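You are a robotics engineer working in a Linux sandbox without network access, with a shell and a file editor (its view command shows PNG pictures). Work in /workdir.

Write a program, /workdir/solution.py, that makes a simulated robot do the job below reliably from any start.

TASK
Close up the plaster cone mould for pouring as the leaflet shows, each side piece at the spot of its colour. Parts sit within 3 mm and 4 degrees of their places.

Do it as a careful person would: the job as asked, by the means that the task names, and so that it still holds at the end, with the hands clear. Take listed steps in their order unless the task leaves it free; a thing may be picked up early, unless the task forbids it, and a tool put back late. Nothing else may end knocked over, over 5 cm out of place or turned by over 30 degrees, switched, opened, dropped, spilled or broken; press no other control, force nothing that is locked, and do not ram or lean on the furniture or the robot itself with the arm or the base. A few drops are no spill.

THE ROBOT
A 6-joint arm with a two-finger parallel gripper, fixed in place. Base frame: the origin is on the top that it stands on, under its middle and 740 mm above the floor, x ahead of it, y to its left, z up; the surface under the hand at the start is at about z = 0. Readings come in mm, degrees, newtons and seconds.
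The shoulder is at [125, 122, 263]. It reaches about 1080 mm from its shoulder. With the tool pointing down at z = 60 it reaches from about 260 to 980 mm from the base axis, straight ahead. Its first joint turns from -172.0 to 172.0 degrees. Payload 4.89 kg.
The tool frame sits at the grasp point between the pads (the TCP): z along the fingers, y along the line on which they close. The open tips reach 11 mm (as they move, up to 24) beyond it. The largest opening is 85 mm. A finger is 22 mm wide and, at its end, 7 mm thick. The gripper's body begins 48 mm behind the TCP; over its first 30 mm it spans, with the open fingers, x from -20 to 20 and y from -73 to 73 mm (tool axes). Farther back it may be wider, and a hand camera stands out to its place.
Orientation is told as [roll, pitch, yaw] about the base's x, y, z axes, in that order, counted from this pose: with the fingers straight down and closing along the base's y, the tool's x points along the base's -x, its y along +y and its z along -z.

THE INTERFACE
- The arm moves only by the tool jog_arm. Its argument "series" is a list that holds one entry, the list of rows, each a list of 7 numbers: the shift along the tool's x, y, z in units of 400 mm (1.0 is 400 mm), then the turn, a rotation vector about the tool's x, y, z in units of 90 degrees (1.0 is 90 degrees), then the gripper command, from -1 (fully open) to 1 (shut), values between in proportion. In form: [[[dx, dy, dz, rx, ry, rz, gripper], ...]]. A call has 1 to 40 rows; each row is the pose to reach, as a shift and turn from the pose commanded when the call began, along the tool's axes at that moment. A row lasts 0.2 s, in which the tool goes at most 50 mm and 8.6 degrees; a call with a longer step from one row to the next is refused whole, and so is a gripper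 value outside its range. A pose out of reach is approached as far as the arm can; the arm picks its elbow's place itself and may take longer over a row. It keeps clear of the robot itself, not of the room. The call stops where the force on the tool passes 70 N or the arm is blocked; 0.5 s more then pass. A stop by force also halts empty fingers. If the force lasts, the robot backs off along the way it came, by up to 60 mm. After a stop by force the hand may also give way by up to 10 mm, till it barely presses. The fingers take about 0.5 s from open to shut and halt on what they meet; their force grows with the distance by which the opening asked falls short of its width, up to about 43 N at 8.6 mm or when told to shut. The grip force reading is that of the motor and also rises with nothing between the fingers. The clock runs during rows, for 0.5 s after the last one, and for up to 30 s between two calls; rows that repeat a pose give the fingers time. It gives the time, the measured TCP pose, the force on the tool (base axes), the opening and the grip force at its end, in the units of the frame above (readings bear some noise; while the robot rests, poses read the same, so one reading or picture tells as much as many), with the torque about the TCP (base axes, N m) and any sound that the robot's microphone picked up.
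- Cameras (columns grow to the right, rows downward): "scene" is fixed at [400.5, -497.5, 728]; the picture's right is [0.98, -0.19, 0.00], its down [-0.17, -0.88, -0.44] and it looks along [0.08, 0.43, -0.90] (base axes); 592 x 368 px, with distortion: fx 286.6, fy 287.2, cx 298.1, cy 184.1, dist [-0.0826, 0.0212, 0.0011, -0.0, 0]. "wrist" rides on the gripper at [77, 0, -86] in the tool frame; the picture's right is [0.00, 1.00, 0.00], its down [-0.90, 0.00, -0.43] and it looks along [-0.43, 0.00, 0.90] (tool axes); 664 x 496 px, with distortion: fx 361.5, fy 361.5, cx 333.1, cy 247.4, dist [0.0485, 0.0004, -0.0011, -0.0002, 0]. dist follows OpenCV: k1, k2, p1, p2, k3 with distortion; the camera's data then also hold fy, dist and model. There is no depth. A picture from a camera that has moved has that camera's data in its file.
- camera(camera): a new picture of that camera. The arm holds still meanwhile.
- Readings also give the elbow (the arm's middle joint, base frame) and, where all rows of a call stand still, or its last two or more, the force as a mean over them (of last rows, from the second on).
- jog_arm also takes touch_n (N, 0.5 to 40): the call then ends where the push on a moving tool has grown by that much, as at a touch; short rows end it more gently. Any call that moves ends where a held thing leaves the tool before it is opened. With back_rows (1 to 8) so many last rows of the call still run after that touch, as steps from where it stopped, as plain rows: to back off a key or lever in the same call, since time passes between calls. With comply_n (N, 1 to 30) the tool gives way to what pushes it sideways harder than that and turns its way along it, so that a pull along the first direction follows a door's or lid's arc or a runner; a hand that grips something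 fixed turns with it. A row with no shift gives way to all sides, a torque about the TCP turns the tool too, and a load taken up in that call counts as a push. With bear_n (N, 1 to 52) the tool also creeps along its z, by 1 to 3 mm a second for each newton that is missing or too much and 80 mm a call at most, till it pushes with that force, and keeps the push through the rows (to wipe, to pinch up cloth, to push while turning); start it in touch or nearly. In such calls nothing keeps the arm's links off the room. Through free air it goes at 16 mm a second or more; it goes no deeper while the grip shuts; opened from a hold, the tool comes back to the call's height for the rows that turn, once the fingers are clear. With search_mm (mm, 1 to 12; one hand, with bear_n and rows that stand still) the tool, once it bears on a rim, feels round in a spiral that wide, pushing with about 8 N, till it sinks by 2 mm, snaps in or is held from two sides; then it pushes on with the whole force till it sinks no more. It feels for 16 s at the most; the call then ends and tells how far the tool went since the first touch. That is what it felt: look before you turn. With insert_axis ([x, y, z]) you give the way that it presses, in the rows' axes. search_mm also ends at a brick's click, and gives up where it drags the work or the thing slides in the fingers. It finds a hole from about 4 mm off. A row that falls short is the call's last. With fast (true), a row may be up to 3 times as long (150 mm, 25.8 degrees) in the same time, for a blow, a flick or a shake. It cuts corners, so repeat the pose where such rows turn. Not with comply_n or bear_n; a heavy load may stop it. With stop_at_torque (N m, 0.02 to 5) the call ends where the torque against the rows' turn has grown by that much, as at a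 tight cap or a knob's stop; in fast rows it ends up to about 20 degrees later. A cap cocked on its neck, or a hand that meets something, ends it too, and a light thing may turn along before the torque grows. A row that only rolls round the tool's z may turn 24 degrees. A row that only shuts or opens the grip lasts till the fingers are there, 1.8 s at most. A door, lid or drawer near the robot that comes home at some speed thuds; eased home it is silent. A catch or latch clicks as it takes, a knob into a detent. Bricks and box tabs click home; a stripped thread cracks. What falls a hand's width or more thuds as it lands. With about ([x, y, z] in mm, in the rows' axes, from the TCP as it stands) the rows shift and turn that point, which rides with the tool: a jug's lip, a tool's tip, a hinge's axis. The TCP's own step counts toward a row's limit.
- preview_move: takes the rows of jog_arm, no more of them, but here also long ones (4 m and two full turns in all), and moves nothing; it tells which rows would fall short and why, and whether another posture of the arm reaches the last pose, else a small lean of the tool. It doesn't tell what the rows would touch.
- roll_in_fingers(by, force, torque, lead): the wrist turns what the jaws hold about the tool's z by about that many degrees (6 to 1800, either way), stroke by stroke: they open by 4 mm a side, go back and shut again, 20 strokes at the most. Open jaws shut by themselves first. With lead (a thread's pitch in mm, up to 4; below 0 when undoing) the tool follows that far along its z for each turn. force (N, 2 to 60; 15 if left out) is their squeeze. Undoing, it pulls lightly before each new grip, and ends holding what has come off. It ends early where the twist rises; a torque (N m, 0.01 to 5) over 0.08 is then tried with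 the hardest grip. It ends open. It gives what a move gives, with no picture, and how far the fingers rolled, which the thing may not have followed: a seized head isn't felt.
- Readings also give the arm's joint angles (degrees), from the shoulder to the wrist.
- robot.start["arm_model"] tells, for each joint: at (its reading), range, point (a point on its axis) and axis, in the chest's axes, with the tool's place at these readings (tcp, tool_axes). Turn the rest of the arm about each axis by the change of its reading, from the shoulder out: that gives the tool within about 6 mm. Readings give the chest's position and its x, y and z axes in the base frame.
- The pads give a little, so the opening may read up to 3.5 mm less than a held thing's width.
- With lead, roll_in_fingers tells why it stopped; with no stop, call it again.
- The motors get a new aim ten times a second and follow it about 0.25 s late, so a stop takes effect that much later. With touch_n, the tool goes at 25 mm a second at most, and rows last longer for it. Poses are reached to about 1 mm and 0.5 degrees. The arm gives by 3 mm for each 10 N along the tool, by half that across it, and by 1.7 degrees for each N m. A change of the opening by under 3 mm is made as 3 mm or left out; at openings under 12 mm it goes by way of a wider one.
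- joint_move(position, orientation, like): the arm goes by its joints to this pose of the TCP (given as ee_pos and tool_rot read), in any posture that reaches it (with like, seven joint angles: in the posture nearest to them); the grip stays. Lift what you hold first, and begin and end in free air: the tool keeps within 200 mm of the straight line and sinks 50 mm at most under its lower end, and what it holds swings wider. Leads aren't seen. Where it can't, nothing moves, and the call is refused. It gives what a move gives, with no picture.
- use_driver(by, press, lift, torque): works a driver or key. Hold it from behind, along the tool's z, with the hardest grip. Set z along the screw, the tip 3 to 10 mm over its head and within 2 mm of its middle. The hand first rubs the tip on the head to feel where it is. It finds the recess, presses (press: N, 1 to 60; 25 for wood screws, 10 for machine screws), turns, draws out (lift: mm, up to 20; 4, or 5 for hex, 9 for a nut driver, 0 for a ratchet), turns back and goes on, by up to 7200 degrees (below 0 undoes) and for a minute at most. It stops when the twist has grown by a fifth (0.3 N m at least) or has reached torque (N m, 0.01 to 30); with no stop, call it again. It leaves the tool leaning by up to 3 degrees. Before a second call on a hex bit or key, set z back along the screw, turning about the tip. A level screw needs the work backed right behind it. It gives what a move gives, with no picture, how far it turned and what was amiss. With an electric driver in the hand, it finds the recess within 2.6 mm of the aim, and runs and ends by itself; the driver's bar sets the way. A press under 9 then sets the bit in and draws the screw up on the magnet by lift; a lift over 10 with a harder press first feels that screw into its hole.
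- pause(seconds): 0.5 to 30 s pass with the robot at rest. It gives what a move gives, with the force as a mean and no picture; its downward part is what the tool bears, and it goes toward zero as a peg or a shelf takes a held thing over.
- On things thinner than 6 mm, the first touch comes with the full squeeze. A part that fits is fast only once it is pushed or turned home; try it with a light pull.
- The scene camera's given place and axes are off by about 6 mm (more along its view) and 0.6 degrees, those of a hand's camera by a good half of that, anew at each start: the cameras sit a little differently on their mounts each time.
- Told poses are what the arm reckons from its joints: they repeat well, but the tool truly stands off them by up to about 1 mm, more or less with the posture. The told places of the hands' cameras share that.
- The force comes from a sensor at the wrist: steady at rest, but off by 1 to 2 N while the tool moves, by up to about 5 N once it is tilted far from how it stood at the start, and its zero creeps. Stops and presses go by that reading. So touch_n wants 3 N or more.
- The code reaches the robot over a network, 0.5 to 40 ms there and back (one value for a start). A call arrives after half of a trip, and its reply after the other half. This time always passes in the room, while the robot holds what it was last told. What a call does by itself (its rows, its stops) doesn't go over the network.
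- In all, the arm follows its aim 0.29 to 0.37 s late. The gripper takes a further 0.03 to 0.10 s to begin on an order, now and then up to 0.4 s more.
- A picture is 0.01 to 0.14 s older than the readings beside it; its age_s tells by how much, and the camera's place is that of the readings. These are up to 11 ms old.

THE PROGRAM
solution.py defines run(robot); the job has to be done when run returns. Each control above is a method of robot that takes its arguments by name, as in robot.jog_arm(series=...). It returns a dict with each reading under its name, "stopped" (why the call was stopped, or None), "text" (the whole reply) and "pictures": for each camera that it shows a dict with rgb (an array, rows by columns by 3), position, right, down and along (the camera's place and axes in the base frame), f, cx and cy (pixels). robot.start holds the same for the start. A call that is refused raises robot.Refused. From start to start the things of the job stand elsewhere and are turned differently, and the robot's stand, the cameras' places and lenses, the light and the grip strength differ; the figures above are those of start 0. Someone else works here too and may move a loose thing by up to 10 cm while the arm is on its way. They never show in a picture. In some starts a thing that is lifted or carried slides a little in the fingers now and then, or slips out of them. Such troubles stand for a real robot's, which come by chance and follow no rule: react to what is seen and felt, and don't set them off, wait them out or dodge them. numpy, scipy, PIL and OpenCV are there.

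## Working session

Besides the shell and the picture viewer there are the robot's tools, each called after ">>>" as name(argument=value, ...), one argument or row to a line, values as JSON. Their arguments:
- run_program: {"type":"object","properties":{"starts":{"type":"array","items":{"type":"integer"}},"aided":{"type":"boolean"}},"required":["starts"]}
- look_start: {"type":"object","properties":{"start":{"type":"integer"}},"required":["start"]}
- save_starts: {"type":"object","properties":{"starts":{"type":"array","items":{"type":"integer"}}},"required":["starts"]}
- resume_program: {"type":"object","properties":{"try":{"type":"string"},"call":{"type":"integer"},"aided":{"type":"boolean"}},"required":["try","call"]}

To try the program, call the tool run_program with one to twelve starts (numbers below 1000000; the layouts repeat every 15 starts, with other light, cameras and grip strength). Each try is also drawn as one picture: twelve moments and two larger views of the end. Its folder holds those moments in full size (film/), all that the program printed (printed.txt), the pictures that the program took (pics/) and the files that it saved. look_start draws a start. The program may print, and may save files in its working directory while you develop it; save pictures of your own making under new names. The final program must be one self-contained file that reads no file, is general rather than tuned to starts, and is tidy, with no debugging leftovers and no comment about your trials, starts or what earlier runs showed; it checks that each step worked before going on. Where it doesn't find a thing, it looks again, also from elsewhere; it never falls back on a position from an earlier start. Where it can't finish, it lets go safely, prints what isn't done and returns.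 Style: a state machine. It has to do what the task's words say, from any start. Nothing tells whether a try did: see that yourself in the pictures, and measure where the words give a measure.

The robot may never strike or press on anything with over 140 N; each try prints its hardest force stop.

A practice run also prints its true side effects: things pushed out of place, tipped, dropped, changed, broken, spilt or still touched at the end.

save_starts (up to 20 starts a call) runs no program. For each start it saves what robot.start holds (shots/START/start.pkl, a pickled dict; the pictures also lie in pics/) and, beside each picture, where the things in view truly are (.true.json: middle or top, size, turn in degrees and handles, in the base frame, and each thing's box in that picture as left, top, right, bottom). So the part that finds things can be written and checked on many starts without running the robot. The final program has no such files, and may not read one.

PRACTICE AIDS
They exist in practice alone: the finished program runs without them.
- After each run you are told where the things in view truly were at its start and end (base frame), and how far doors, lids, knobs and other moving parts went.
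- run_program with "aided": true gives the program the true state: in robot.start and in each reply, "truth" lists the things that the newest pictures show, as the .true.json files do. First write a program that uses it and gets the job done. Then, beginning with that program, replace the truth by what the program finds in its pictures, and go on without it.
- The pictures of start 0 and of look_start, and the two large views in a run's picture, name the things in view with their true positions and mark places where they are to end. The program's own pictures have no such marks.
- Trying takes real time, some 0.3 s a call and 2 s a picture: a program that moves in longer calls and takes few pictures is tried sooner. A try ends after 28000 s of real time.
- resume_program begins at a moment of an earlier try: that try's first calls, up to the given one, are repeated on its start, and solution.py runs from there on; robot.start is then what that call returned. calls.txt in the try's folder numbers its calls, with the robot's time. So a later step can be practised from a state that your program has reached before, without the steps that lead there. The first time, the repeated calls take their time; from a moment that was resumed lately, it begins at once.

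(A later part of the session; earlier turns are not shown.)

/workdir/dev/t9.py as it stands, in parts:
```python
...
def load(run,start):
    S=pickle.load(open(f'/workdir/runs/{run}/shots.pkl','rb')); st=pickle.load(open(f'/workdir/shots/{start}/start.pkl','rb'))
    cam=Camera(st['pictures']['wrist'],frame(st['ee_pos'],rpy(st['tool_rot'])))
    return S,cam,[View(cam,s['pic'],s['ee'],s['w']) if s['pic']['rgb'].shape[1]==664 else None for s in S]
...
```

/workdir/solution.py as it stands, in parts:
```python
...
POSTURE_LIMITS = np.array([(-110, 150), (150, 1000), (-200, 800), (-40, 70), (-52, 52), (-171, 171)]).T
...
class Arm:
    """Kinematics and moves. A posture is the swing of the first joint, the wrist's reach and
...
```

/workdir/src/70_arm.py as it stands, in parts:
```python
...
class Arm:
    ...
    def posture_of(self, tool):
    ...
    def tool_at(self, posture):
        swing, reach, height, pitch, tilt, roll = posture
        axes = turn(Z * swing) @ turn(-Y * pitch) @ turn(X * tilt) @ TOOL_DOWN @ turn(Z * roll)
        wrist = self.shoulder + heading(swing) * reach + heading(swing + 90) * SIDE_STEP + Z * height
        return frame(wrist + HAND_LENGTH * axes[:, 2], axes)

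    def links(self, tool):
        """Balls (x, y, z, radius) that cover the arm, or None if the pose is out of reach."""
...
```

```bash
cd /workdir && cat src/70_arm.py src/75_pilot.py
```

```text
# ---------------------------------------------------------------- the arm

UPPER_ARM, FOREARM, SIDE_STEP, WRIST_LINK, HAND_LENGTH = 425.0, 392.0, 127.0, 100.0, 242.0
HOUSING_OFFSET, HOUSING_RADIUS = 145.0, 70.0
POSTURE_LIMITS = np.array([(-109, 150), (150, 1000), (-200, 800), (-40, 70), (-55, 55), (-168, 168)]).T
TOOL_DOWN = np.diag([-1.0, 1.0, -1.0])


class Halted(Exception):
    """A step could not be carried through."""


def straight(start, goal, spacing=8.0):
    """Poses on the straight line between two poses, without the first."""
    shift, spin = goal[:3, 3] - start[:3, 3], rotvec_of(goal @ inverse(start))
    n = math.ceil(max(length(shift) / spacing, length(spin) / spacing * 3, 1))
    return [frame(start[:3, 3] + shift * k / n, turn(spin * k / n) @ start[:3, :3]) for k in range(1, n + 1)]


class Arm:
    """Kinematics and moves. A posture is the swing of the first joint, the wrist's reach and
    height from the shoulder, and the hand's pitch, sideways tilt and roll."""

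    def __init__(self, robot):
        self.robot = robot
        self.shoulder = np.add(robot.start["chest position"], robot.start["arm_model"]["point"][0])
        self.read(robot.start)
        self.asked_opening = FULL_OPENING
        self.camera = Camera(robot.start["pictures"]["wrist"], self.tool)

    def read(self, reply):
        axes = Rotation.from_euler("xyz", reply["tool_rot"], degrees=True).as_matrix() @ TOOL_DOWN
        self.tool = frame(reply["ee_pos"], axes)
        self.opening = reply["grip_width"]
        self.stopped = reply.get("stopped")

    def look(self):
        picture = self.robot.camera(camera="wrist")["pictures"]["wrist"]
        return View(self.camera, picture, self.tool[:3, 3], self.opening)

    def posture_of(self, tool):
        x, _, z = tool[:3, :3].T
        wrist = tool[:3, 3] - HAND_LENGTH * z - self.shoulder
        swing = bearing(wrist) - math.degrees(math.asin(SIDE_STEP / max(math.hypot(*wrist[:2]), SIDE_STEP)))
        out, left = heading(swing), heading(swing + 90)
        pitch = math.atan2(z @ out, -z[2])
        link = out * math.cos(pitch) + Z * math.sin(pitch)
        angles = pitch, math.asin(max(-1, min(1, z @ left))), math.atan2(tool[:3, 1] @ link, -link @ x)
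        return np.array([swing, wrist @ out, wrist[2], *np.degrees(angles)])

    def tool_at(self, posture):
        swing, reach, height, pitch, tilt, roll = posture
        axes = turn(Z * swing) @ turn(-Y * pitch) @ turn(X * tilt) @ TOOL_DOWN @ turn(Z * roll)
        wrist = self.shoulder + heading(swing) * reach + heading(swing + 90) * SIDE_STEP + Z * height
        return frame(wrist + HAND_LENGTH * axes[:, 2], axes)

    def links(self, tool):
        """Balls (x, y, z, radius) that cover the arm, or None if the pose is out of reach."""
        posture = self.posture_of(tool)
        swing, reach, height, pitch = posture[:4]
        wrist = np.array([reach, 0, height]) - WRIST_LINK * heading(pitch)[[0, 2, 1]]
        span = length(wrist)
        cramped = (wrist[0] < np.interp(wrist[2], (-100, 0, 80, 200), (180, 170, 140, 85))
                   or height < 350 and reach < 240 - 1.3 * pitch)
        if cramped or not 200 < span < 808 or (posture != np.clip(posture, *POSTURE_LIMITS)).any():
            return None
        rise = math.acos((UPPER_ARM ** 2 + span ** 2 - FOREARM ** 2) / (2 * UPPER_ARM * span))
        elbow = turn(-Y * math.degrees(rise)) @ wrist * UPPER_ARM / span
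        parts = np.arange(1, 9)[:, None] / 8
        middles = np.vstack([Y * HOUSING_OFFSET, wrist + Y * 30, wrist + Y * SIDE_STEP,
                             elbow * parts + Y * 138, wrist + (elbow - wrist) * parts])
        return np.c_[carry(frame(self.shoulder, turn(Z * swing)), middles),
                     [HOUSING_RADIUS, 62, 62] + [60] * 8 + [52] * 8]

    def swept(self, start, goal):
        """Poses between two poses, even in posture, without the first."""
        first, last = self.posture_of(start), self.posture_of(goal)
        change = np.abs(last - first)
        way = math.radians(change[0]) * (max(first[1], last[1]) + 150) + change[1] + change[2]
        n = math.ceil(max(way / 8, (change[0] + change[3:].sum()) / 2, 1))
        return [self.tool_at(first + (last - first) * k / n) for k in range(1, n + 1)]

    def run_along(self, path, pace, rest=0, **options):
        """Runs along closely spaced poses, by pace mm a row at most, and rests for some rows at
        the end. Tells whether it ran without a stop."""
        path = list(path)
        while path:
            here, rows, last, ahead = inverse(self.tool), [], np.zeros(6), np.zeros(6)
            while path and len(rows) < 38 - rest and length(ahead[3:]) < 150:
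                step = here @ path.pop(0)
                row = np.r_[step[:3, 3], rotvec_of(step)]
                if length((row - last)[:3]) > pace or length((row - last)[3:]) > min(8.3, pace / 3 + 2):
                    rows, last = rows + [ahead], ahead
                ahead = row
            rows += [ahead] * (1 if path else 1 + rest)
            grip = 1 - 2 * self.asked_opening / FULL_OPENING
            series = [[*(row[:3] / 400).tolist(), *(row[3:] / 90).tolist(), grip] for row in rows]
            try:
                self.read(self.robot.jog_arm(series=[series], **options))
            except self.robot.Refused as refusal:
                raise Halted(f"a move was refused: {refusal}") from refusal
            if self.stopped:
                return False
        return True

    def follow(self, path, pace=40.0):
        if not self.run_along(path, pace):
            raise Halted(self.stopped)
        if length((path[-1] - self.tool)[:3, 3]) > 8 or length(rotvec_of(path[-1] @ inverse(self.tool))) > 4:
            raise Halted("the arm fell short of its goal")

    def go(self, goal, pace=40.0):
        self.follow(straight(self.tool, goal, min(pace / 2, 8)), pace)

    def feel(self, goal, touch, pace=4.0):
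        """Goes straight towards goal till it touches something; tells whether it got there."""
        return self.run_along(straight(self.tool, goal, pace / 2), pace, touch_n=touch)

    def settle(self, goal, within=0.3):
        """Goes to goal, and again while the joints' friction leaves it aside of it."""
        for _ in range(4):
            self.go(goal, 12)
            if length((goal - self.tool)[:2, 3]) < within:
                break

    def set_fingers(self, opening):
        self.asked_opening = float(np.clip(opening, 0, FULL_OPENING))
        self.run_along([self.tool], 10, rest=2)


# ---------------------------------------------------------------- planning the moves

CARRY_HEIGHT = 13                                   # a part is carried low, so that a slip does no harm
Move = collections.namedtuple("Move", "grip opening base target stages")


def hand_at(tool, opening):
    balls = hand_balls(round(min(opening, FULL_OPENING)))
    return np.c_[carry(tool, balls[:, :3]), balls[:, 3]]


def grip_depth(mesh, grip):
    """How far a thing reaches in between the fingers."""
    points = carry(inverse(grip.tool), mesh.surface)
    return tip_reach(grip.width) - points[np.abs(points[:, 0]) < 14, 2].min()


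class Pilot:
    """Plans and makes the moves of the empty hand, and chooses grips."""

    def __init__(self, arm, world):
        self.arm, self.world = arm, world

    def gap(self, tool, opening, things):
        """The least gap between the robot and things; far below zero if the pose is out of reach."""
        links = self.arm.links(tool)
        if links is None:
            return -999.0
        return min(self.world.clearance(hand_at(tool, opening), things),
                   self.world.clearance(links, [t for t in things if t is not self.world.stand]))

    def way_to(self, goal):
        """A path up, over and down to goal that keeps clear of all things, or None."""
        arm, things = self.arm, self.world.besides()
        opening = max(arm.opening, arm.asked_opening)
        least = min(18, *(self.gap(pose, opening, things) - 2 for pose in (arm.tool, goal)))
        for height in (170, 240, 320, 400):
            up, over = (shifted(pose, Z * max(0, height - pose[2, 3])) for pose in (arm.tool, goal))
            path = straight(arm.tool, up) + arm.swept(up, over) + straight(over, goal)
            if all(self.gap(pose, opening, things) >= least for pose in path[::3]):
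                return path
        return None

    def travel(self, goal):
        path = self.way_to(goal)
        if path is None:
            raise Halted("there is no clear way")
        self.arm.follow(path)

    def look_at(self, target, distance, side=None, slope=70):
        """Takes a view of a point, looking towards the bearing side if it can; None if no place allows it."""
        arm, leaflet, poses = self.arm, self.world.leaflet, []
        now = arm.posture_of(arm.tool)
        for azimuth, elevation in itertools.product(range(0, 360, 20), (85, 70, 57, 45, 35)):
            along = heading(azimuth) * math.cos(math.radians(elevation)) - Z * math.sin(math.radians(elevation))
            right, eye = heading(azimuth + 90), target - along * distance
            tool = frame(eye, np.array([right, np.cross(along, right), along]).T) @ inverse(arm.camera.mount)
            if tool[2, 3] < 140 or arm.links(tool) is None:
                continue
            cost = abs(elevation - slope) + tilt_of(tool @ frame(axes=TOOL_DOWN)) / 4
            cost += np.abs(arm.posture_of(tool) - now)[[0, 5]].sum() / 15
            cost += 0 if side is None else abs(wrapped(azimuth - side)) / 2
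            to_leaflet = inverse(leaflet.pose)
            cost += 150 * leaflet.mesh.hides(carry(to_leaflet, eye), carry(to_leaflet, target + disc_grid(70, 35))).mean()
            poses.append((cost, tool))
        for _, tool in sorted(poses, key=lambda pose: pose[0]):
            path = self.gap(tool, FULL_OPENING, self.world.besides()) > 15 and self.way_to(tool)
            if path:
                arm.asked_opening = FULL_OPENING
                arm.follow(path)
                return arm.look()
        return None

    def strain(self, tool):
        """How awkward a pose is; infinite if it is out of reach."""
        if self.arm.links(tool) is None:
            return math.inf
        return angle_between(tool[:3, 2], -Z) + max(0, abs(self.arm.posture_of(tool)[5]) - 145)

    def has_room(self, tool, grip, opening, near, far, margin):
        """Whether the open hand can come to tool along its z, and shut there. It may pass closely
        by the things near, and keeps margin from the things far."""
        shut = hand_at(tool, grip.width)
        if (shut[:, 2] - shut[:, 3]).min() < 2:
            return False
        return all(self.gap(backed(tool, back), opening, near) > 1 and self.gap(backed(tool, back), opening, far) > margin
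                   for back in (0, 10, 22, 40, 70, 100))

    def seat_goals(self, part):
        return [(self.world.foot, part.seat @ frame(axes=turn(Z * yaw)), part.stages)
                for yaw in range(0, 360, part.period or 15)]

    def parking_goals(self, part, tilt):
        """Poses, so tilted, on free places of the table near the part and the foot."""
        world, mesh = self.world, part.mesh
        places = part.middle * (1, 1, 0) + disc_grid(330, 22)
        relief, outside = Relief(world.besides(part)), world.outside()
        room = sum((relief.highest(places, within) == 0) * 1 for within in range(30, 91, 10))
        reach = length((places - self.arm.shoulder)[:, :2])
        costs = (np.abs(length((places - part.middle)[:, :2]) - 70) + length(places - world.foot.middle) / 2 - 45 * room
                 + 4 * np.maximum(outside(places) + 45, 0) + 2 * np.maximum(np.abs(reach - 540) - 150, 0))
        costs[(room * 10 + 20 < mesh.radius - 10) | (length((places - part.middle)[:, :2]) < 45)] = math.inf
        goals = []
        for _ in range(3):
            place = places[costs.argmin()]
            costs[length(places - place) < 80] = math.inf
            for yaw, spin in itertools.product(range(0, 360, 20), range(0, part.period if tilt else 0, 90) or [0]):
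                axes = turn(Z * yaw) @ turn(X * tilt) @ turn(Z * spin)
                at = (place - axes @ mesh.middle) * (1, 1, 0) - Z * (mesh.corners @ axes[2]).min()
                goals.append((world.stand, frame(at, axes), [Z * CARRY_HEIGHT]))
        return goals

    def moves(self, part, goals, margin, spare, failures):
        """The moves that take a part to one of the goals, the easiest first. The fingers open by
        spare; failures counts how often each grip has come to nothing."""
        world, picks, pairs = self.world, [], []
        seating = goals[0][0] is world.foot
        for grip in part.grips:
            if grip.seats or not seating:
                in_sight = carry(inverse(grip.tool), part.mesh.middle)[0]
                cost = grip.cost + self.strain(part.pose @ grip.tool) - 0.3 * in_sight + 12 * failures[id(grip)]
                picks += [(cost, grip)] * (cost < math.inf)
        picks = (pick for pick in sorted(picks, key=lambda pick: pick[0])
                 if self.has_room(part.pose @ pick[1].tool, pick[1], pick[1].width + spare,
                                  [part], world.besides(part), margin))
        for cost, grip in itertools.islice(picks, 150):
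            roll = self.arm.posture_of(part.pose @ grip.tool)[5]
            for base, target, stages in goals:
                tool = base.pose @ target @ grip.tool
                if tool[2, 2] < -0.15:
                    total = cost + self.strain(tool) + abs(self.arm.posture_of(tool)[5] - roll) / 20
                    pairs += [(total, Move(grip, min(grip.width + spare, FULL_OPENING), base, target, stages))] * (total < math.inf)
        near = [t for t in world.mould if t is not part] if seating else []
        for _, move in sorted(pairs, key=lambda pair: pair[0])[:400]:
            tools = [move.base.pose @ shifted(move.target, stage) @ move.grip.tool for stage in (0, move.stages[0])]
            if all(self.has_room(tool, move.grip, move.grip.width + 12, near, world.besides(part, *near), margin)
                   for tool in tools):
                yield move


class Route:
    """The way of a held part from one pose to another: round things rather than over them, as low
    as they allow, and away from the table's edge."""
    STEP = 14

    def __init__(self, pilot, part, hold, width, goal):
        self.arm, self.world, self.mesh, self.hold = pilot.arm, pilot.world, part.mesh, hold
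        self.start, self.goal = part.pose, goal
        self.ends = carry(self.start, self.mesh.middle), carry(goal, self.mesh.middle)
        self.relief, self.outside = Relief(self.world.besides(part)), self.world.outside()
        body = np.vstack([thinned(self.mesh.corners, 80), thinned(self.mesh.surface, 120)])
        hand = hand_at(inverse(hold), width)
        self.body = len(body)
        self.points = np.vstack([body] + [hand[:, :3]] * 3) - self.mesh.middle
        self.widths, self.depths = (np.concatenate([np.zeros(len(body))] + [hand[:, 3] * part for part in parts])
                                    for parts in ((0.5, 0.85, 1), (1, 0.87, 0.53)))
        change = goal @ inverse(self.start)
        quaternion = Rotation.from_matrix(change[:3, :3]).as_quat()
        yaw = math.degrees(2 * math.atan2(quaternion[2], quaternion[3]))
        self.tipping = rotvec_of(turn(-Z * yaw) @ change[:3, :3])
        first, last = (self.arm.posture_of(pose @ inverse(hold)) for pose in (self.start, goal))
        by_joints = (last[0] - first[0]) - (last[5] - first[5])
        self.yaw = by_joints + wrapped(yaw - by_joints)

    def pose_over(self, place, margin):
        """The part's lowest safe pose over a place, and how high above the table that is."""
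        gone, left = (length((place - end)[:2]) for end in self.ends)
        progress = min(1, max(0, (gone + 1e-3) / (gone + left + 1e-3) - 0.08) / 0.75)
        axes = turn(Z * self.yaw * progress) @ turn(self.tipping * progress) @ self.start[:3, :3]
        points = self.points @ axes.T + place * (1, 1, 0)
        under = self.relief.highest(points, self.widths + min(margin, gone / 3, 3 + left / 3))
        z = (under + self.depths - points[:, 2]).max() + CARRY_HEIGHT
        return frame([*place[:2], z] - axes @ self.mesh.middle, axes), z + points[:self.body, 2].min()

    def passable(self, pose):
        links = self.arm.links(pose @ inverse(self.hold))
        return links is not None and self.world.clearance(links, [self.world.leaflet]) > 0

    def places(self):
        """The cheapest chain of grid places, searched from the goal back to the start."""
        start, goal = (end * (1, 1, 0) for end in self.ends)

        def place_of(cell):
            return goal + self.STEP * np.array([*cell, 0])

        @functools.lru_cache(maxsize=None)
        def height_at(cell):
            place = place_of(cell)
            if length(place - start) + length(place - goal) > length(goal - start) + 400:
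                return None
            pose, height = self.pose_over(place, 14)
            return height if self.passable(pose) else None

        queue, came_from = [(0, 0, (0, 0), (0, 0), 0)], {}
        while queue:
            _, cost, cell, before, height = heapq.heappop(queue)
            if cell in came_from:
                continue
            came_from[cell] = before
            if length(place_of(cell) - start) < self.STEP * 1.2:
                chain = [start]
                while cell != (0, 0):
                    chain.append(place_of(cell))
                    cell = came_from[cell]
                return np.array(chain + [goal])
            for step in itertools.product((-1, 0, 1), repeat=2):
                ahead = cell[0] + step[0], cell[1] + step[1]
                if ahead not in came_from and (level := height_at(ahead)) is not None:
                    place = place_of(ahead)
                    rate = 1 + (level - CARRY_HEIGHT) / 12 + max(0, self.outside(place) + 25) / 20
                    total = cost + rate * self.STEP * math.hypot(*step) + 2 * abs(level - height)
                    heapq.heappush(queue, (total + length(place - start), total, ahead, cell, level))
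        return None

    def poses(self):
        """Closely spaced poses along the way, or None if there is none."""
        chain = self.places()
        if chain is None:
            return None
        for _ in range(3):
            chain[1:-1] = (chain[:-2] + 2 * chain[1:-1] + chain[2:]) / 4
        n = max(3, math.ceil((abs(self.yaw) + length(self.tipping)) / 3 / (len(chain) - 1)))
        places = [a + (b - a) * k / n for a, b in zip(chain, chain[1:]) for k in range(n)] + [chain[-1]]
        poses = [self.pose_over(place, 6)[0] for place in places]
        heights = np.array([carry(pose, self.mesh.middle)[2] for pose in poses])
        lifts = ndimage.maximum_filter1d(heights, 5) - heights
        corners = [self.start] + [shifted(pose, Z * lift) for pose, lift in zip(poses, lifts)] + [self.goal]
        way = [pose for a, b in zip(corners, corners[1:]) for pose in straight(a, b, 6)]
        return way if all(map(self.passable, way)) else None
```

```bash
cd /workdir && cat dev/lib.py dev/sv.py dev/t16.py && cat dev/job1.py
```

```text
import glob,pickle,sys,time,json
for _f in sorted(glob.glob('/workdir/src/*.py')): exec(compile(open(_f).read(),_f,'exec'))
def rpy(r): return Rotation.from_euler('xyz',r,degrees=True).as_matrix()@np.diag([-1.,1,-1])
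def draw(view,items,scale=2,others=()):
    im=cv2.resize((255*(view.rgb[:,:,::-1]/255.)**.75).astype(np.uint8),None,fx=scale,fy=scale,interpolation=cv2.INTER_CUBIC)
    for k,(m,p) in enumerate(items):
        o=Outline(view,m,p,others)
        for u in (o.pixels+.5)*scale-.5: cv2.circle(im,(int(u[0]*8),int(u[1]*8)),8,[(255,0,255),(0,255,0),(255,255,0),(0,128,255)][k%4],-1,cv2.LINE_AA,3)
    return im
def grid(t,cols):
    t=list(t)
    while len(t)%cols: t.append(t[0]*0)
    return np.vstack([np.hstack(t[i:i+cols]) for i in range(0,len(t),cols)])
from lib import *
RUNS={s:glob.glob(f'/workdir/runs/01[45]_start{s}')[0] for s in (105,107,108,109,111,112,113,114,115,116,117,118,119)}
def loadsv(s):
    D=pickle.load(open(RUNS[s]+'/survey.pkl','rb')); st=D['start']
    cam=Camera(st['pictures']['wrist'],frame(st['ee_pos'],rpy(st['tool_rot'])))
    V=[View(cam,x['pic'],x['ee'],x['w']) for x in D['shots']]
    truth={}
    for x in D['shots']:
        for t in x['truth']: truth[t['name']]=t
    return D,cam,V,truth
if __name__=='__main__':
    D,cam,V,truth=loadsv(int(sys.argv[1]))
    t=[cv2.resize(v.rgb[:,:,::-1],None,fx=.75,fy=.75,interpolation=cv2.INTER_AREA) for v in V]
    cv2.imwrite('img/z.png',grid(t,4))
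    for n,x in truth.items(): print(n,x['centre'],x['yaw'],x.get('tilt'))
NAMES={'foot':'mould foot','insert':'mould tip insert','red':'red spotted mould piece','blue':'blue spotted mould piece','yellow':'yellow spotted mould piece','green':'green spotted mould piece','hoop':'mould hoop','cover':'mould cover','funnel':'pouring funnel','leaflet':'leaflet','block':'drilled block','cast':'plaster cone cast'}
def tpose(t,mesh):
    R=turn(Z*t['yaw']); return frame(np.array(t['centre'])-R@mesh.middle,R)
def ortho(v,z,lo=(-300,-600),hi=(1100,600),s=1.0):
    xs=np.arange(lo[0],hi[0],s); ys=np.arange(hi[1],lo[1],-s)
    P=np.stack([*np.meshgrid(xs,ys),np.full((len(ys),len(xs)),z)],-1)
    px=v.project(P).astype(np.float32)
    return cv2.remap(v.rgb[:,:,::-1],px,None,cv2.INTER_LINEAR)
from sv import *
POSES=pickle.load(open('poses.pkl','rb'))
short={'foot':'foot','tip insert':'insert','red piece':'red','blue piece':'blue','yellow piece':'yellow','green piece':'green','hoop':'hoop','cover':'cover','funnel':'funnel','block':'block'}
for s in [int(a) for a in sys.argv[1:]] or RUNS:
    D,cam,V,truth=loadsv(s); t0=time.time(); W=World(); t1=time.time()
    ok=W.find_leaflet(V[:4]); t2=time.time()
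    tr=[t for x in D['shots'] for t in x['truth'] if t['name']=='leaflet'][0]
    print(s,f'init {t1-t0:.1f} leaflet',ok,(W.leaflet.pose[:2,3]-tr['centre'][:2]).round(1) if ok else '',round(bearing(W.leaflet.pose[:3,0])-tr['yaw'],1) if ok else '',f'{t2-t1:.1f}s')
    d=inverse(POSES[s][1])@cam.mount; d0=inverse(POSES[s][1])@cam.told_mount; print('    mount err',d[:3,3].round(1),rotvec_of(d).round(2),'was',d0[:3,3].round(1),rotvec_of(d0).round(2))
    if ok: W.leaflet.put(fit(W.leaflet.mesh,W.leaflet.pose,V[4:],ON_TABLE,(20,15)+FAR))
    log=[]
    for i,v in enumerate(V[4:]):
        for t in [W.foot]+W.parts+W.clutter:
            if t.sure: continue
            b=W.search(t,v,0)
            if b.score>.35:
                P=POSES[s][0].get(short.get(t.name)); e=length(carry(b.pose,t.mesh.middle)-carry(P,t.mesh.middle)) if P is not None else -1
                a=abs(wrapped(bearing(b.pose[:3,0])-bearing(P[:3,0]))) if t.period==360 else 0
                log.append(f"{t.name[:6]}@{i}:{b.score:.2f}"+(f"!!({e:.0f},{a:.0f})" if e>7 or a>5 else ''))
            if b.score>FOUND: W.put(t,b.pose)
    print('   ',' '.join(log),'MISSING',[t.name for t in W.things if not t.sure],f'{time.time()-t2:.1f}s')
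import pickle
NAMES={'foot':'mould foot','insert':'mould tip insert','red':'red spotted mould piece','blue':'blue spotted mould piece','yellow':'yellow spotted mould piece','green':'green spotted mould piece','hoop':'mould hoop','cover':'mould cover','funnel':'pouring funnel','leaflet':'leaflet'}
class Grip:
    def __init__(self, tips, closing, approach, width, opening, squeeze=0):
        closing, approach = unit(closing), unit(approach)
        self.tool = frame(tips - approach * tip_reach(width), np.array([np.cross(closing, approach), closing, approach]).T)
        self.width, self.opening, self.squeeze = width, opening, squeeze
def desc(d): return f'{d[:3,3].round(2)} {rotvec_of(d).round(2)}'
def run(robot):
    np.set_printoptions(suppress=True,linewidth=200)
    truth={}; shots=[]
    class W:
        start=robot.start
        def jog_arm(s,**k):
            r=robot.jog_arm(**k); s.t=r['t']
            if r['stopped'] or 'reach' in r['text']: print('   !!',r['stopped'],'|',r['text'][-200:].replace('\n',' ; '))
            s.last=r; return r
        def camera(s,**k):
            r=robot.camera(**k)
            for t in r.get('truth',[]): truth[t['name']]=t
            shots.append(dict(pic=r['pictures']['wrist'],ee=arm.tool[:3,3].copy(),w=arm.opening,truth=r.get('truth'),tag=s.tag)); return r
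    w=W(); w.tag=''; arm=Arm(w)
    for t in robot.start['truth']: truth[t['name']]=t
    T={'foot':Thing('foot',foot_mesh(),360,0),'insert':Thing('insert',insert_mesh(),0,20),'hoop':Thing('hoop',hoop_mesh(),180,78),'cover':Thing('cover',cover_mesh(),0,117),'funnel':Thing('funnel',funnel_mesh(),0,130)}
    for q,n in enumerate(('red','blue','yellow','green')): T[n]=Thing(n,piece_mesh(q),360,28)
    def from_truth(n):
        t=truth[NAMES[n]]; R=turn(Z*t['yaw']); m=T[n].mesh.middle; return frame(np.array(t['centre'])-R@m,R)
    for n in T: T[n].pose=from_truth(n)
    def travel(goal,h=260):
        up=shifted(arm.tool,Z*max(0,h-arm.tool[2,3])); over=shifted(goal,Z*max(0,h-goal[2,3]))
        assert arm.follow(straight(arm.tool,up)+arm.swept(up,over)+straight(over,goal)); arm.go(goal)
    foot=T['foot']; c=foot.pose[:3,3]
    def viewpose(target,dist,az,el):
        al=heading(az)*math.cos(math.radians(el))-Z*math.sin(math.radians(el)); right=heading(az+90)
        return frame(target-al*dist,np.array([right,np.cross(al,right),al]).T)@inverse(arm.camera.mount)
    V=[]
    sw=arm.posture_of(frame(c+Z*200,TOOL_DOWN))[0]
    for az,el,d in ((-135,70,290),(-45,60,260),(45,75,330),(135,62,270)):
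        travel(viewpose(c+Z*30+heading(sw+az)*25,d,sw+az,el),200); V.append(arm.look())
    foot.pose=fit(foot.mesh,foot.pose,V,ON_TABLE,(12,10,8,6,4,3,2,2),calibrate=True)
    print('mount',desc(inverse(arm.camera.told_mount)@arm.camera.mount),'foot',desc(foot.pose),[agreement(foot.mesh,foot.pose,v) for v in V])
    seated=[]
    try:
      for n in ('insert','red','blue','yellow','green','hoop','cover','funnel'):
        p=T[n]; w.tag=n; print('=====',n,w.t)
        out=np.zeros(3)
        if n in('red','blue','yellow','green'):
            out=heading(45+90*['red','blue','yellow','green'].index(n)); lean=LEAN[n]
            ap=turn(np.cross(Z,out)*-lean)@-Z; cl=turn(np.cross(Z,out)*-lean)@out
            grips=[Grip(out*39.4+Z*69,s*cl,ap,34,52) for s in (1,-1)]
        elif n=='hoop': grips=[Grip(s*X*66+Z*4,-s*Y*-1,turn(s*Y*8)@-Z,16,36) for s in (1,-1)]
        else:
            z,wd,op,sq={'insert':(11,30,48,0),'cover':(21,44,62,0),'funnel':(46,58,76,54)}[n]
            grips=[Grip(Z*z,heading(a),-Z,wd,op,sq) for a in range(0,360,30)]
        best=None
        for g in grips:
            for a in (range(0,360,p.period or 15)):
                seat=p.seat@frame(axes=turn(Z*a))
                A=arm.posture_of(p.pose@g.tool); B=arm.posture_of(foot.pose@seat@g.tool)
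                cost=max(abs(A[5]),abs(B[5]))+.2*abs(A[5]-B[5])
                if best is None or cost<best[0]: best=(cost,g,seat)
        _,g,seat=best
        top=p.corners[:,2].max(); depth=top-(g.tool[2,3]-tip_reach(g.width))
        arm.asked_opening=g.opening
        others=[t for t in T.values() if t is not p]
        for h in (depth+70,depth+10):
            (travel if h>depth+20 else arm.go)(shifted(p.pose@g.tool,Z*h)); v=arm.look()
            old=p.pose; p.pose=fit(p.mesh,from_truth(n) if h>depth+20 else p.pose,[v],ON_TABLE,(8,6,4,3,2,2),others)
            print(' seen',(p.middle-carry(old,p.mesh.middle)).round(2),rotvec_of(p.pose@inverse(old)).round(2),np.round(agreement(p.mesh,p.pose,v,others),2),truth[NAMES[n]]['centre'],p.middle.round(1))
        ok=arm.feel(p.pose@g.tool,6,8); arm.settle(p.pose@g.tool,.5,1); print(' down',ok,desc(inverse(p.pose@g.tool)@arm.tool),arm.force)
        arm.set_fingers(g.squeeze); print(' shut',arm.opening,w.last['grip_force'],arm.force)
        hold=inverse(arm.tool)@p.pose
        def inhand(tag):
            nonlocal hold
            v=arm.look(); old=v.tool@hold; p.pose=fit(p.mesh,old,[v],LOOSE,(10,8,6,4,3,2,2)); hold=inverse(v.tool)@p.pose
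            print(' ',tag,(p.middle-carry(old,p.mesh.middle)).round(2),rotvec_of(p.pose@inverse(old)).round(2),np.round(agreement(p.mesh,p.pose,v),2),arm.opening,arm.force,truth[NAMES[n]]['centre'],truth[NAMES[n]]['tilt'],p.middle.round(1)); return v
        inhand('gripped')
        arm.go(shifted(arm.tool,Z*30),15,2); inhand('lifted')
        def at(o,z):
            goal=foot.pose@shifted(seat,out*o+Z*z)
            if not p.period: goal=frame(goal[:3,3],rotation_onto(p.pose[:3,2],goal[:3,2])@p.pose[:3,:3]) if near else goal
            return goal@inverse(hold)
        stages={'insert':[(0,50),(0,11)],'hoop':[(0,80),(0,48)],'cover':[(0,40),(0,10)],'funnel':[(0,55),(0,27)]}.get(n,[(25,60),(5,11)])
        near=False
        travel(at(*stages[0]),300)
        for i,s in enumerate(stages):
            if i: arm.go(at(*s),20)
            v=inhand(f'hover{i}'); old=foot.pose; near=True
            foot.pose=fit(foot.mesh,foot.pose,[v],(3,3,1.5,.1,.1,1),(6,4,3,2,2),seated+[p])
            print('  foot',(foot.pose-old)[:3,3].round(2),rotvec_of(foot.pose@inverse(old)).round(2),np.round(agreement(foot.mesh,foot.pose,v,seated+[p]),2))
        z=stages[-1][1]
        arm.settle(at(.3,z)); print('  settled',desc(inverse(foot.pose@seat)@arm.tool@hold),arm.force)
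        ok=arm.feel(at(.3,-3),6,3); print('  felt',ok,desc(inverse(foot.pose@seat)@arm.tool@hold),arm.force)
        inhand('seated'); print('  now',desc(inverse(foot.pose@seat)@p.pose))
        arm.set_fingers(g.width+12); v=inhand('open'); print('  now',desc(inverse(foot.pose@seat)@p.pose))
        arm.go(shifted(arm.tool,Z*(depth+25)),15); arm.set_fingers(85); v=arm.look()
        p.pose=fit(p.mesh,p.pose,[v],(3,3,3,2,2,3),(6,4,3,2,2),seated); print('  end',desc(inverse(foot.pose@seat)@p.pose),np.round(agreement(p.mesh,p.pose,v,seated),2))
        seated.append(p)
      arm.go(shifted(arm.tool,Z*100))
    finally:
        pickle.dump(shots,open('shots.pkl','wb'))
LEAN={'red':0,'blue':10,'yellow':0,'green':10}
```

View /workdir/start0/pics/000_scene.png

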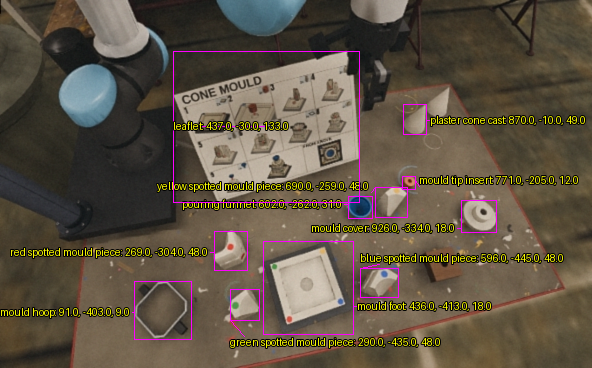

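```bash
cd /workdir && tail -90 solution.py; ls runs; cat dev/ov.py
```

```text
        wrist = self.shoulder + heading(swing) * reach + heading(swing + 90) * SIDE_STEP + Z * height
        return frame(wrist + HAND_LENGTH * axes[:, 2], axes)

    def balls(self, tool, opening):
        """Balls (x, y, z, radius) that cover the arm and the hand, or None if out of reach."""
        posture = self.posture_of(tool)
        swing, reach, height, pitch = posture[:4]
        out, left = heading(swing), heading(swing + 90)
        wrist = out * reach + Z * height - WRIST_LINK * (turn(-left * pitch) @ out)
        span = np.linalg.norm(wrist)
        cramped = wrist[2] < 200 and wrist @ out < 172 or height < 350 and reach < 255 - 1.3 * pitch
        if cramped or not 200 < span < 810 or (posture != np.clip(posture, *POSTURE_LIMITS)).any():
            return None
        rise = math.acos((UPPER_ARM ** 2 + span ** 2 - FOREARM ** 2) / (2 * UPPER_ARM * span))
        elbow = turn(-left * math.degrees(rise)) @ wrist * UPPER_ARM / span
        links = [(left * 145, 70), (wrist + left * 30, 62), (wrist + left * SIDE_STEP, 62)]
        for part in np.arange(1, 9) / 8:
            links += [(elbow * part + left * 138, 60), (wrist + (elbow - wrist) * part, 52)]
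        hand = hand_balls(opening)
        return np.vstack([np.c_[carry(tool, hand[:, :3]), hand[:, 3]],
                          [[*(self.shoulder + middle), radius] for middle, radius in links]])

    def swept(self, start, goal):
        """Poses between two poses, even in posture, without the first."""
        first, last = self.posture_of(start), self.posture_of(goal)
        change = np.abs(last - first)
        way = math.radians(change[0]) * (max(first[1], last[1]) + 150) + change[1] + change[2]
        n = math.ceil(max(way / 8, (change[0] + change[3:].sum()) / 2, 1))
        return [self.tool_at(first + (last - first) * k / n) for k in range(1, n + 1)]

    def follow(self, path, pace=42.0, rest=0, **options):
        """Runs along closely spaced poses, by pace mm a row at most, and rests for some rows at
        the end. Tells whether it got there."""
        path = list(path)
        while path:
            here, rows, last, ahead = inverse(self.tool), [], np.zeros(6), np.zeros(6)
            while path and len(rows) < 38 - rest and np.linalg.norm(ahead[3:]) < 150:
                step = here @ path.pop(0)
                row = np.r_[step[:3, 3], rotvec_of(step)]
                if np.linalg.norm((row - last)[:3]) > pace or np.linalg.norm((row - last)[3:]) > 8.3:
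                    rows, last = rows + [ahead], ahead
                ahead = row
            rows += [ahead] * (1 if path else 1 + rest)
            grip = 1 - 2 * self.asked_opening / FULL_OPENING
            series = [[*(row[:3] / 400).tolist(), *(row[3:] / 90).tolist(), grip] for row in rows]
            self.read(self.robot.jog_arm(series=[series], **options))
            if self.stopped:
                return False
        return True

    def go(self, goal, pace=42.0, rest=0):
        if not self.follow(straight(self.tool, goal, min(pace / 2, 8)), pace, rest):
            raise Halted(self.stopped)

    def feel(self, goal, touch, pace=4.0):
        """Goes straight towards goal till it touches something; tells whether it got there."""
        return self.follow(straight(self.tool, goal, pace / 2), pace, touch_n=touch)

    def settle(self, goal, within=0.3, tries=3):
        """Goes to goal, and then corrects what the joints' friction leaves over."""
        self.go(goal, 20)
        for _ in range(tries):
            if np.linalg.norm((goal - self.tool)[:2, 3]) > within:
                self.go(goal, 20)

    def set_fingers(self, opening):
        self.asked_opening = float(np.clip(opening, 0, FULL_OPENING))
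        self.follow([self.tool], rest=2)


import pickle
def run(robot):
    shots=[]; arm=Arm(robot); truth={t['name']:t for t in robot.start['truth']}
    def shot(tag):
        r=robot.camera(camera='wrist')
        for t in r['truth']: truth[t['name']]=t
        shots.append(dict(pic=r['pictures']['wrist'],ee=arm.tool[:3,3].copy(),w=arm.opening,truth=r['truth'],tag=tag))
    def to(goal): arm.follow(arm.swept(arm.tool,goal)); arm.go(goal)
    arm.go(frame([*arm.tool[:2,3],430],arm.tool[:3,:3]))
    s=arm.posture_of(arm.tool)[0]
    for roll in (-90,0,90,170):
        to(arm.tool_at([s,480,480,0,0,roll])); shot('A')
    L=truth.get('leaflet'); b=bearing(np.array(L['centre'])-arm.shoulder)
    for db,r,az,el,d in ((-18,800,0,75,480),(-35,620,-20,85,450),(-35,520,-90,70,450),(-65,400,-60,65,450),(-80,360,-90,55,520),(0,800,40,65,480)):
        t=arm.shoulder*[1,1,0]+heading(b+db)*r; a=b+db+az
        al=heading(a)*math.cos(math.radians(el))-Z*math.sin(math.radians(el)); right=heading(a+90)
        g=frame(t-al*d,np.array([right,np.cross(al,right),al]).T)@inverse(arm.camera.mount)
        if arm.balls(g,85) is None: continue
        to(g); shot('B')
    pickle.dump(dict(shots=shots,start={k:robot.start[k] for k in ('ee_pos','tool_rot','pictures')}),open('survey.pkl','wb'))
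002_start1
003_start0
004_start0
005_start0
006_start13
007_start12
008_start0
008_start14
008_start4
009_start1
010_start1
011_start1
011_start16
011_start3
011_start31
012_start1
013_start1
013_start3
013_start31
013_start46
014_start105
014_start107
014_start108
014_start109
014_start110
014_start111
014_start112
015_start113
015_start114
015_start115
015_start116
015_start117
015_start118
015_start119
import sys,pickle,cv2,numpy as np
S=pickle.load(open(sys.argv[1]+'/shots.pkl','rb')); idx=[int(a) for a in sys.argv[2:]]; print(len(S))
t=[]
for i in idx:
    im=(255*(S[i]['pic']['rgb'][:,:,::-1]/255.)**.75).astype(np.uint8); cv2.putText(im,f"{i} {S[i]['tag']}",(5,20),0,.6,(0,255,255),2); t.append(im)
c=3 if len(t)>4 else 2
while len(t)%c: t.append(t[0]*0)
cv2.imwrite('/workdir/dev/img/z.png',np.vstack([np.hstack(t[i:i+c]) for i in range(0,len(t),c)]))
```

```bash
cd /workdir/dev && cat > t18.py <<'EOF'
from sv import *
np.set_printoptions(suppress=True,linewidth=200,precision=1)
class R: pass
for s in range(15):
    r=R(); r.start=pickle.load(open(f'/workdir/shots/{s}/start.pkl','rb'))
    a=Arm(r); p=a.posture_of(a.tool)
    print(s,a.shoulder,a.tool[:3,3],p,np.abs(a.tool_at(p)-a.tool).max().round(4),r.start['joint angles'],a.links(a.tool) is not None)
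rng=np.random.default_rng(0); worst=0
for i in range(2000):
    p=rng.uniform(*POSTURE_LIMITS); q=a.posture_of(a.tool_at(p)); worst=max(worst,np.abs(p-q).max())
print(worst)
print(r.start.keys())
EOF
python t18.py
```

```text
0 [ 60.    0.  263.1] [ 588.2 -132.   336.9] [-27.5 529.4 315.8   0.    0.  -27.5] 0.0 [-28.3, 6.8, 0.0, 98.9, 105.7, 90.0, -28.3] True
1 [ 59.9   0.1 262.9] [550.1 115.1 351.9] [ -1.4 487.2 331.    0.    0.   -1.3] 0.0 [-2.2, 0.7, 0.0, 103.2, 103.8, 90.0, -2.1] True
2 [ 60.1  -0.1 263.1] [ 496.6 -301.2  308.5] [-48.5 514.8 287.4   0.    0.  -48.5] 0.0 [-49.2, 6.1, 0.0, 104.0, 110.1, 90.0, -49.2] True
3 [ 59.9  -0.1 263. ] [339.7 346.3 299.4] [ 34.5 427.1 278.4  -0.1  -0.1  34.5] 0.0 [33.6, -5.3, 0.0, 117.0, 111.6, 90.0, 33.6] True
4 [ 60.    0.1 262.9] [758.1  61.3 155.3] [ -5.4 689.2 134.4   0.    0.   -5.4] 0.0 [-6.0, 36.8, 0.0, 85.0, 121.8, 90.0, -6.0] True
5 [ 59.9   0.  263. ] [ 476.4 -282.8  344.6] [-48.8 487.2 323.6   0.    0.  -48.8] 0.0 [-49.6, 0.9, 0.0, 104.1, 105.0, 90.0, -49.6] True
6 [ 60.   -0.1 262.9] [ 346.4 -298.   310.8] [-64.  393.2 289.9   0.    0.  -63.9] 0.0 [-65.1, -10.9, 0.0, 119.8, 109.0, 90.0, -65.0] True
7 [ 60.    0.1 262.9] [  97.2 -451.9  286.2] [-101.6  434.9  265.3    0.1    0.  -101.5] 0.0 [-102.5, -3.4, 0.0, 117.4, 114.0, 90.0, -102.4] True
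8 [ 60.2   0.  263. ] [607.1   6.1 353.1] [-12.8 532.  332.1   0.    0.  -12.8] 0.0 [-13.5, 6.6, 0.0, 96.6, 103.3, 90.0, -13.6] True
9 [ 60.    0.1 263. ] [617.9  69.7 353.9] [ -5.9 547.3 332.9   0.1   0.   -5.9] 0.0 [-6.6, 8.6, 0.0, 94.3, 103.0, 90.0, -6.7] True
10 [ 60.   -0.1 263. ] [760.2  97.9 155.6] [ -2.3 695.6 134.6   0.   -0.1  -2.3] 0.0 [-3.0, 37.5, 0.0, 83.6, 121.0, 90.1, -3.0] True
11 [ 60.    0.1 263.1] [761.2 110.2 155.5] [ -1.4 698.3 134.4   0.    0.   -1.4] 0.0 [-2.0, 37.8, 0.0, 83.1, 120.9, 90.0, -2.0] True
12 [ 60.   -0.2 263.2] [ 505.  -225.1  331.4] [-41.6 482.2 310.2   0.    0.  -41.6] 0.0 [-42.4, 0.7, 0.0, 106.2, 107.0, 90.0, -42.4] True
13 [ 60.1  -0.1 262.9] [447.1 180.5 355.2] [  7.7 407.3 334.3   0.1  -0.    7.7] 0.0 [6.7, -10.5, 0.0, 112.9, 102.5, 90.0, 6.7] True
14 [ 60.    0.1 263. ] [518.2  80.3 332.5] [ -5.9 447.5 311.5   0.    0.   -5.9] 0.0 [-6.8, -4.1, 0.0, 110.7, 106.6, 90.0, -6.8] True
360.0
dict_keys(['stopped', 'text', 't', 'ee_pos', 'tool_rot', 'wrist_force', 'torque', 'grip_width', 'grip_force', 'joint angles', 'elbow', 'chest position', 'chest axes', 'pictures', 'arm_model'])
```

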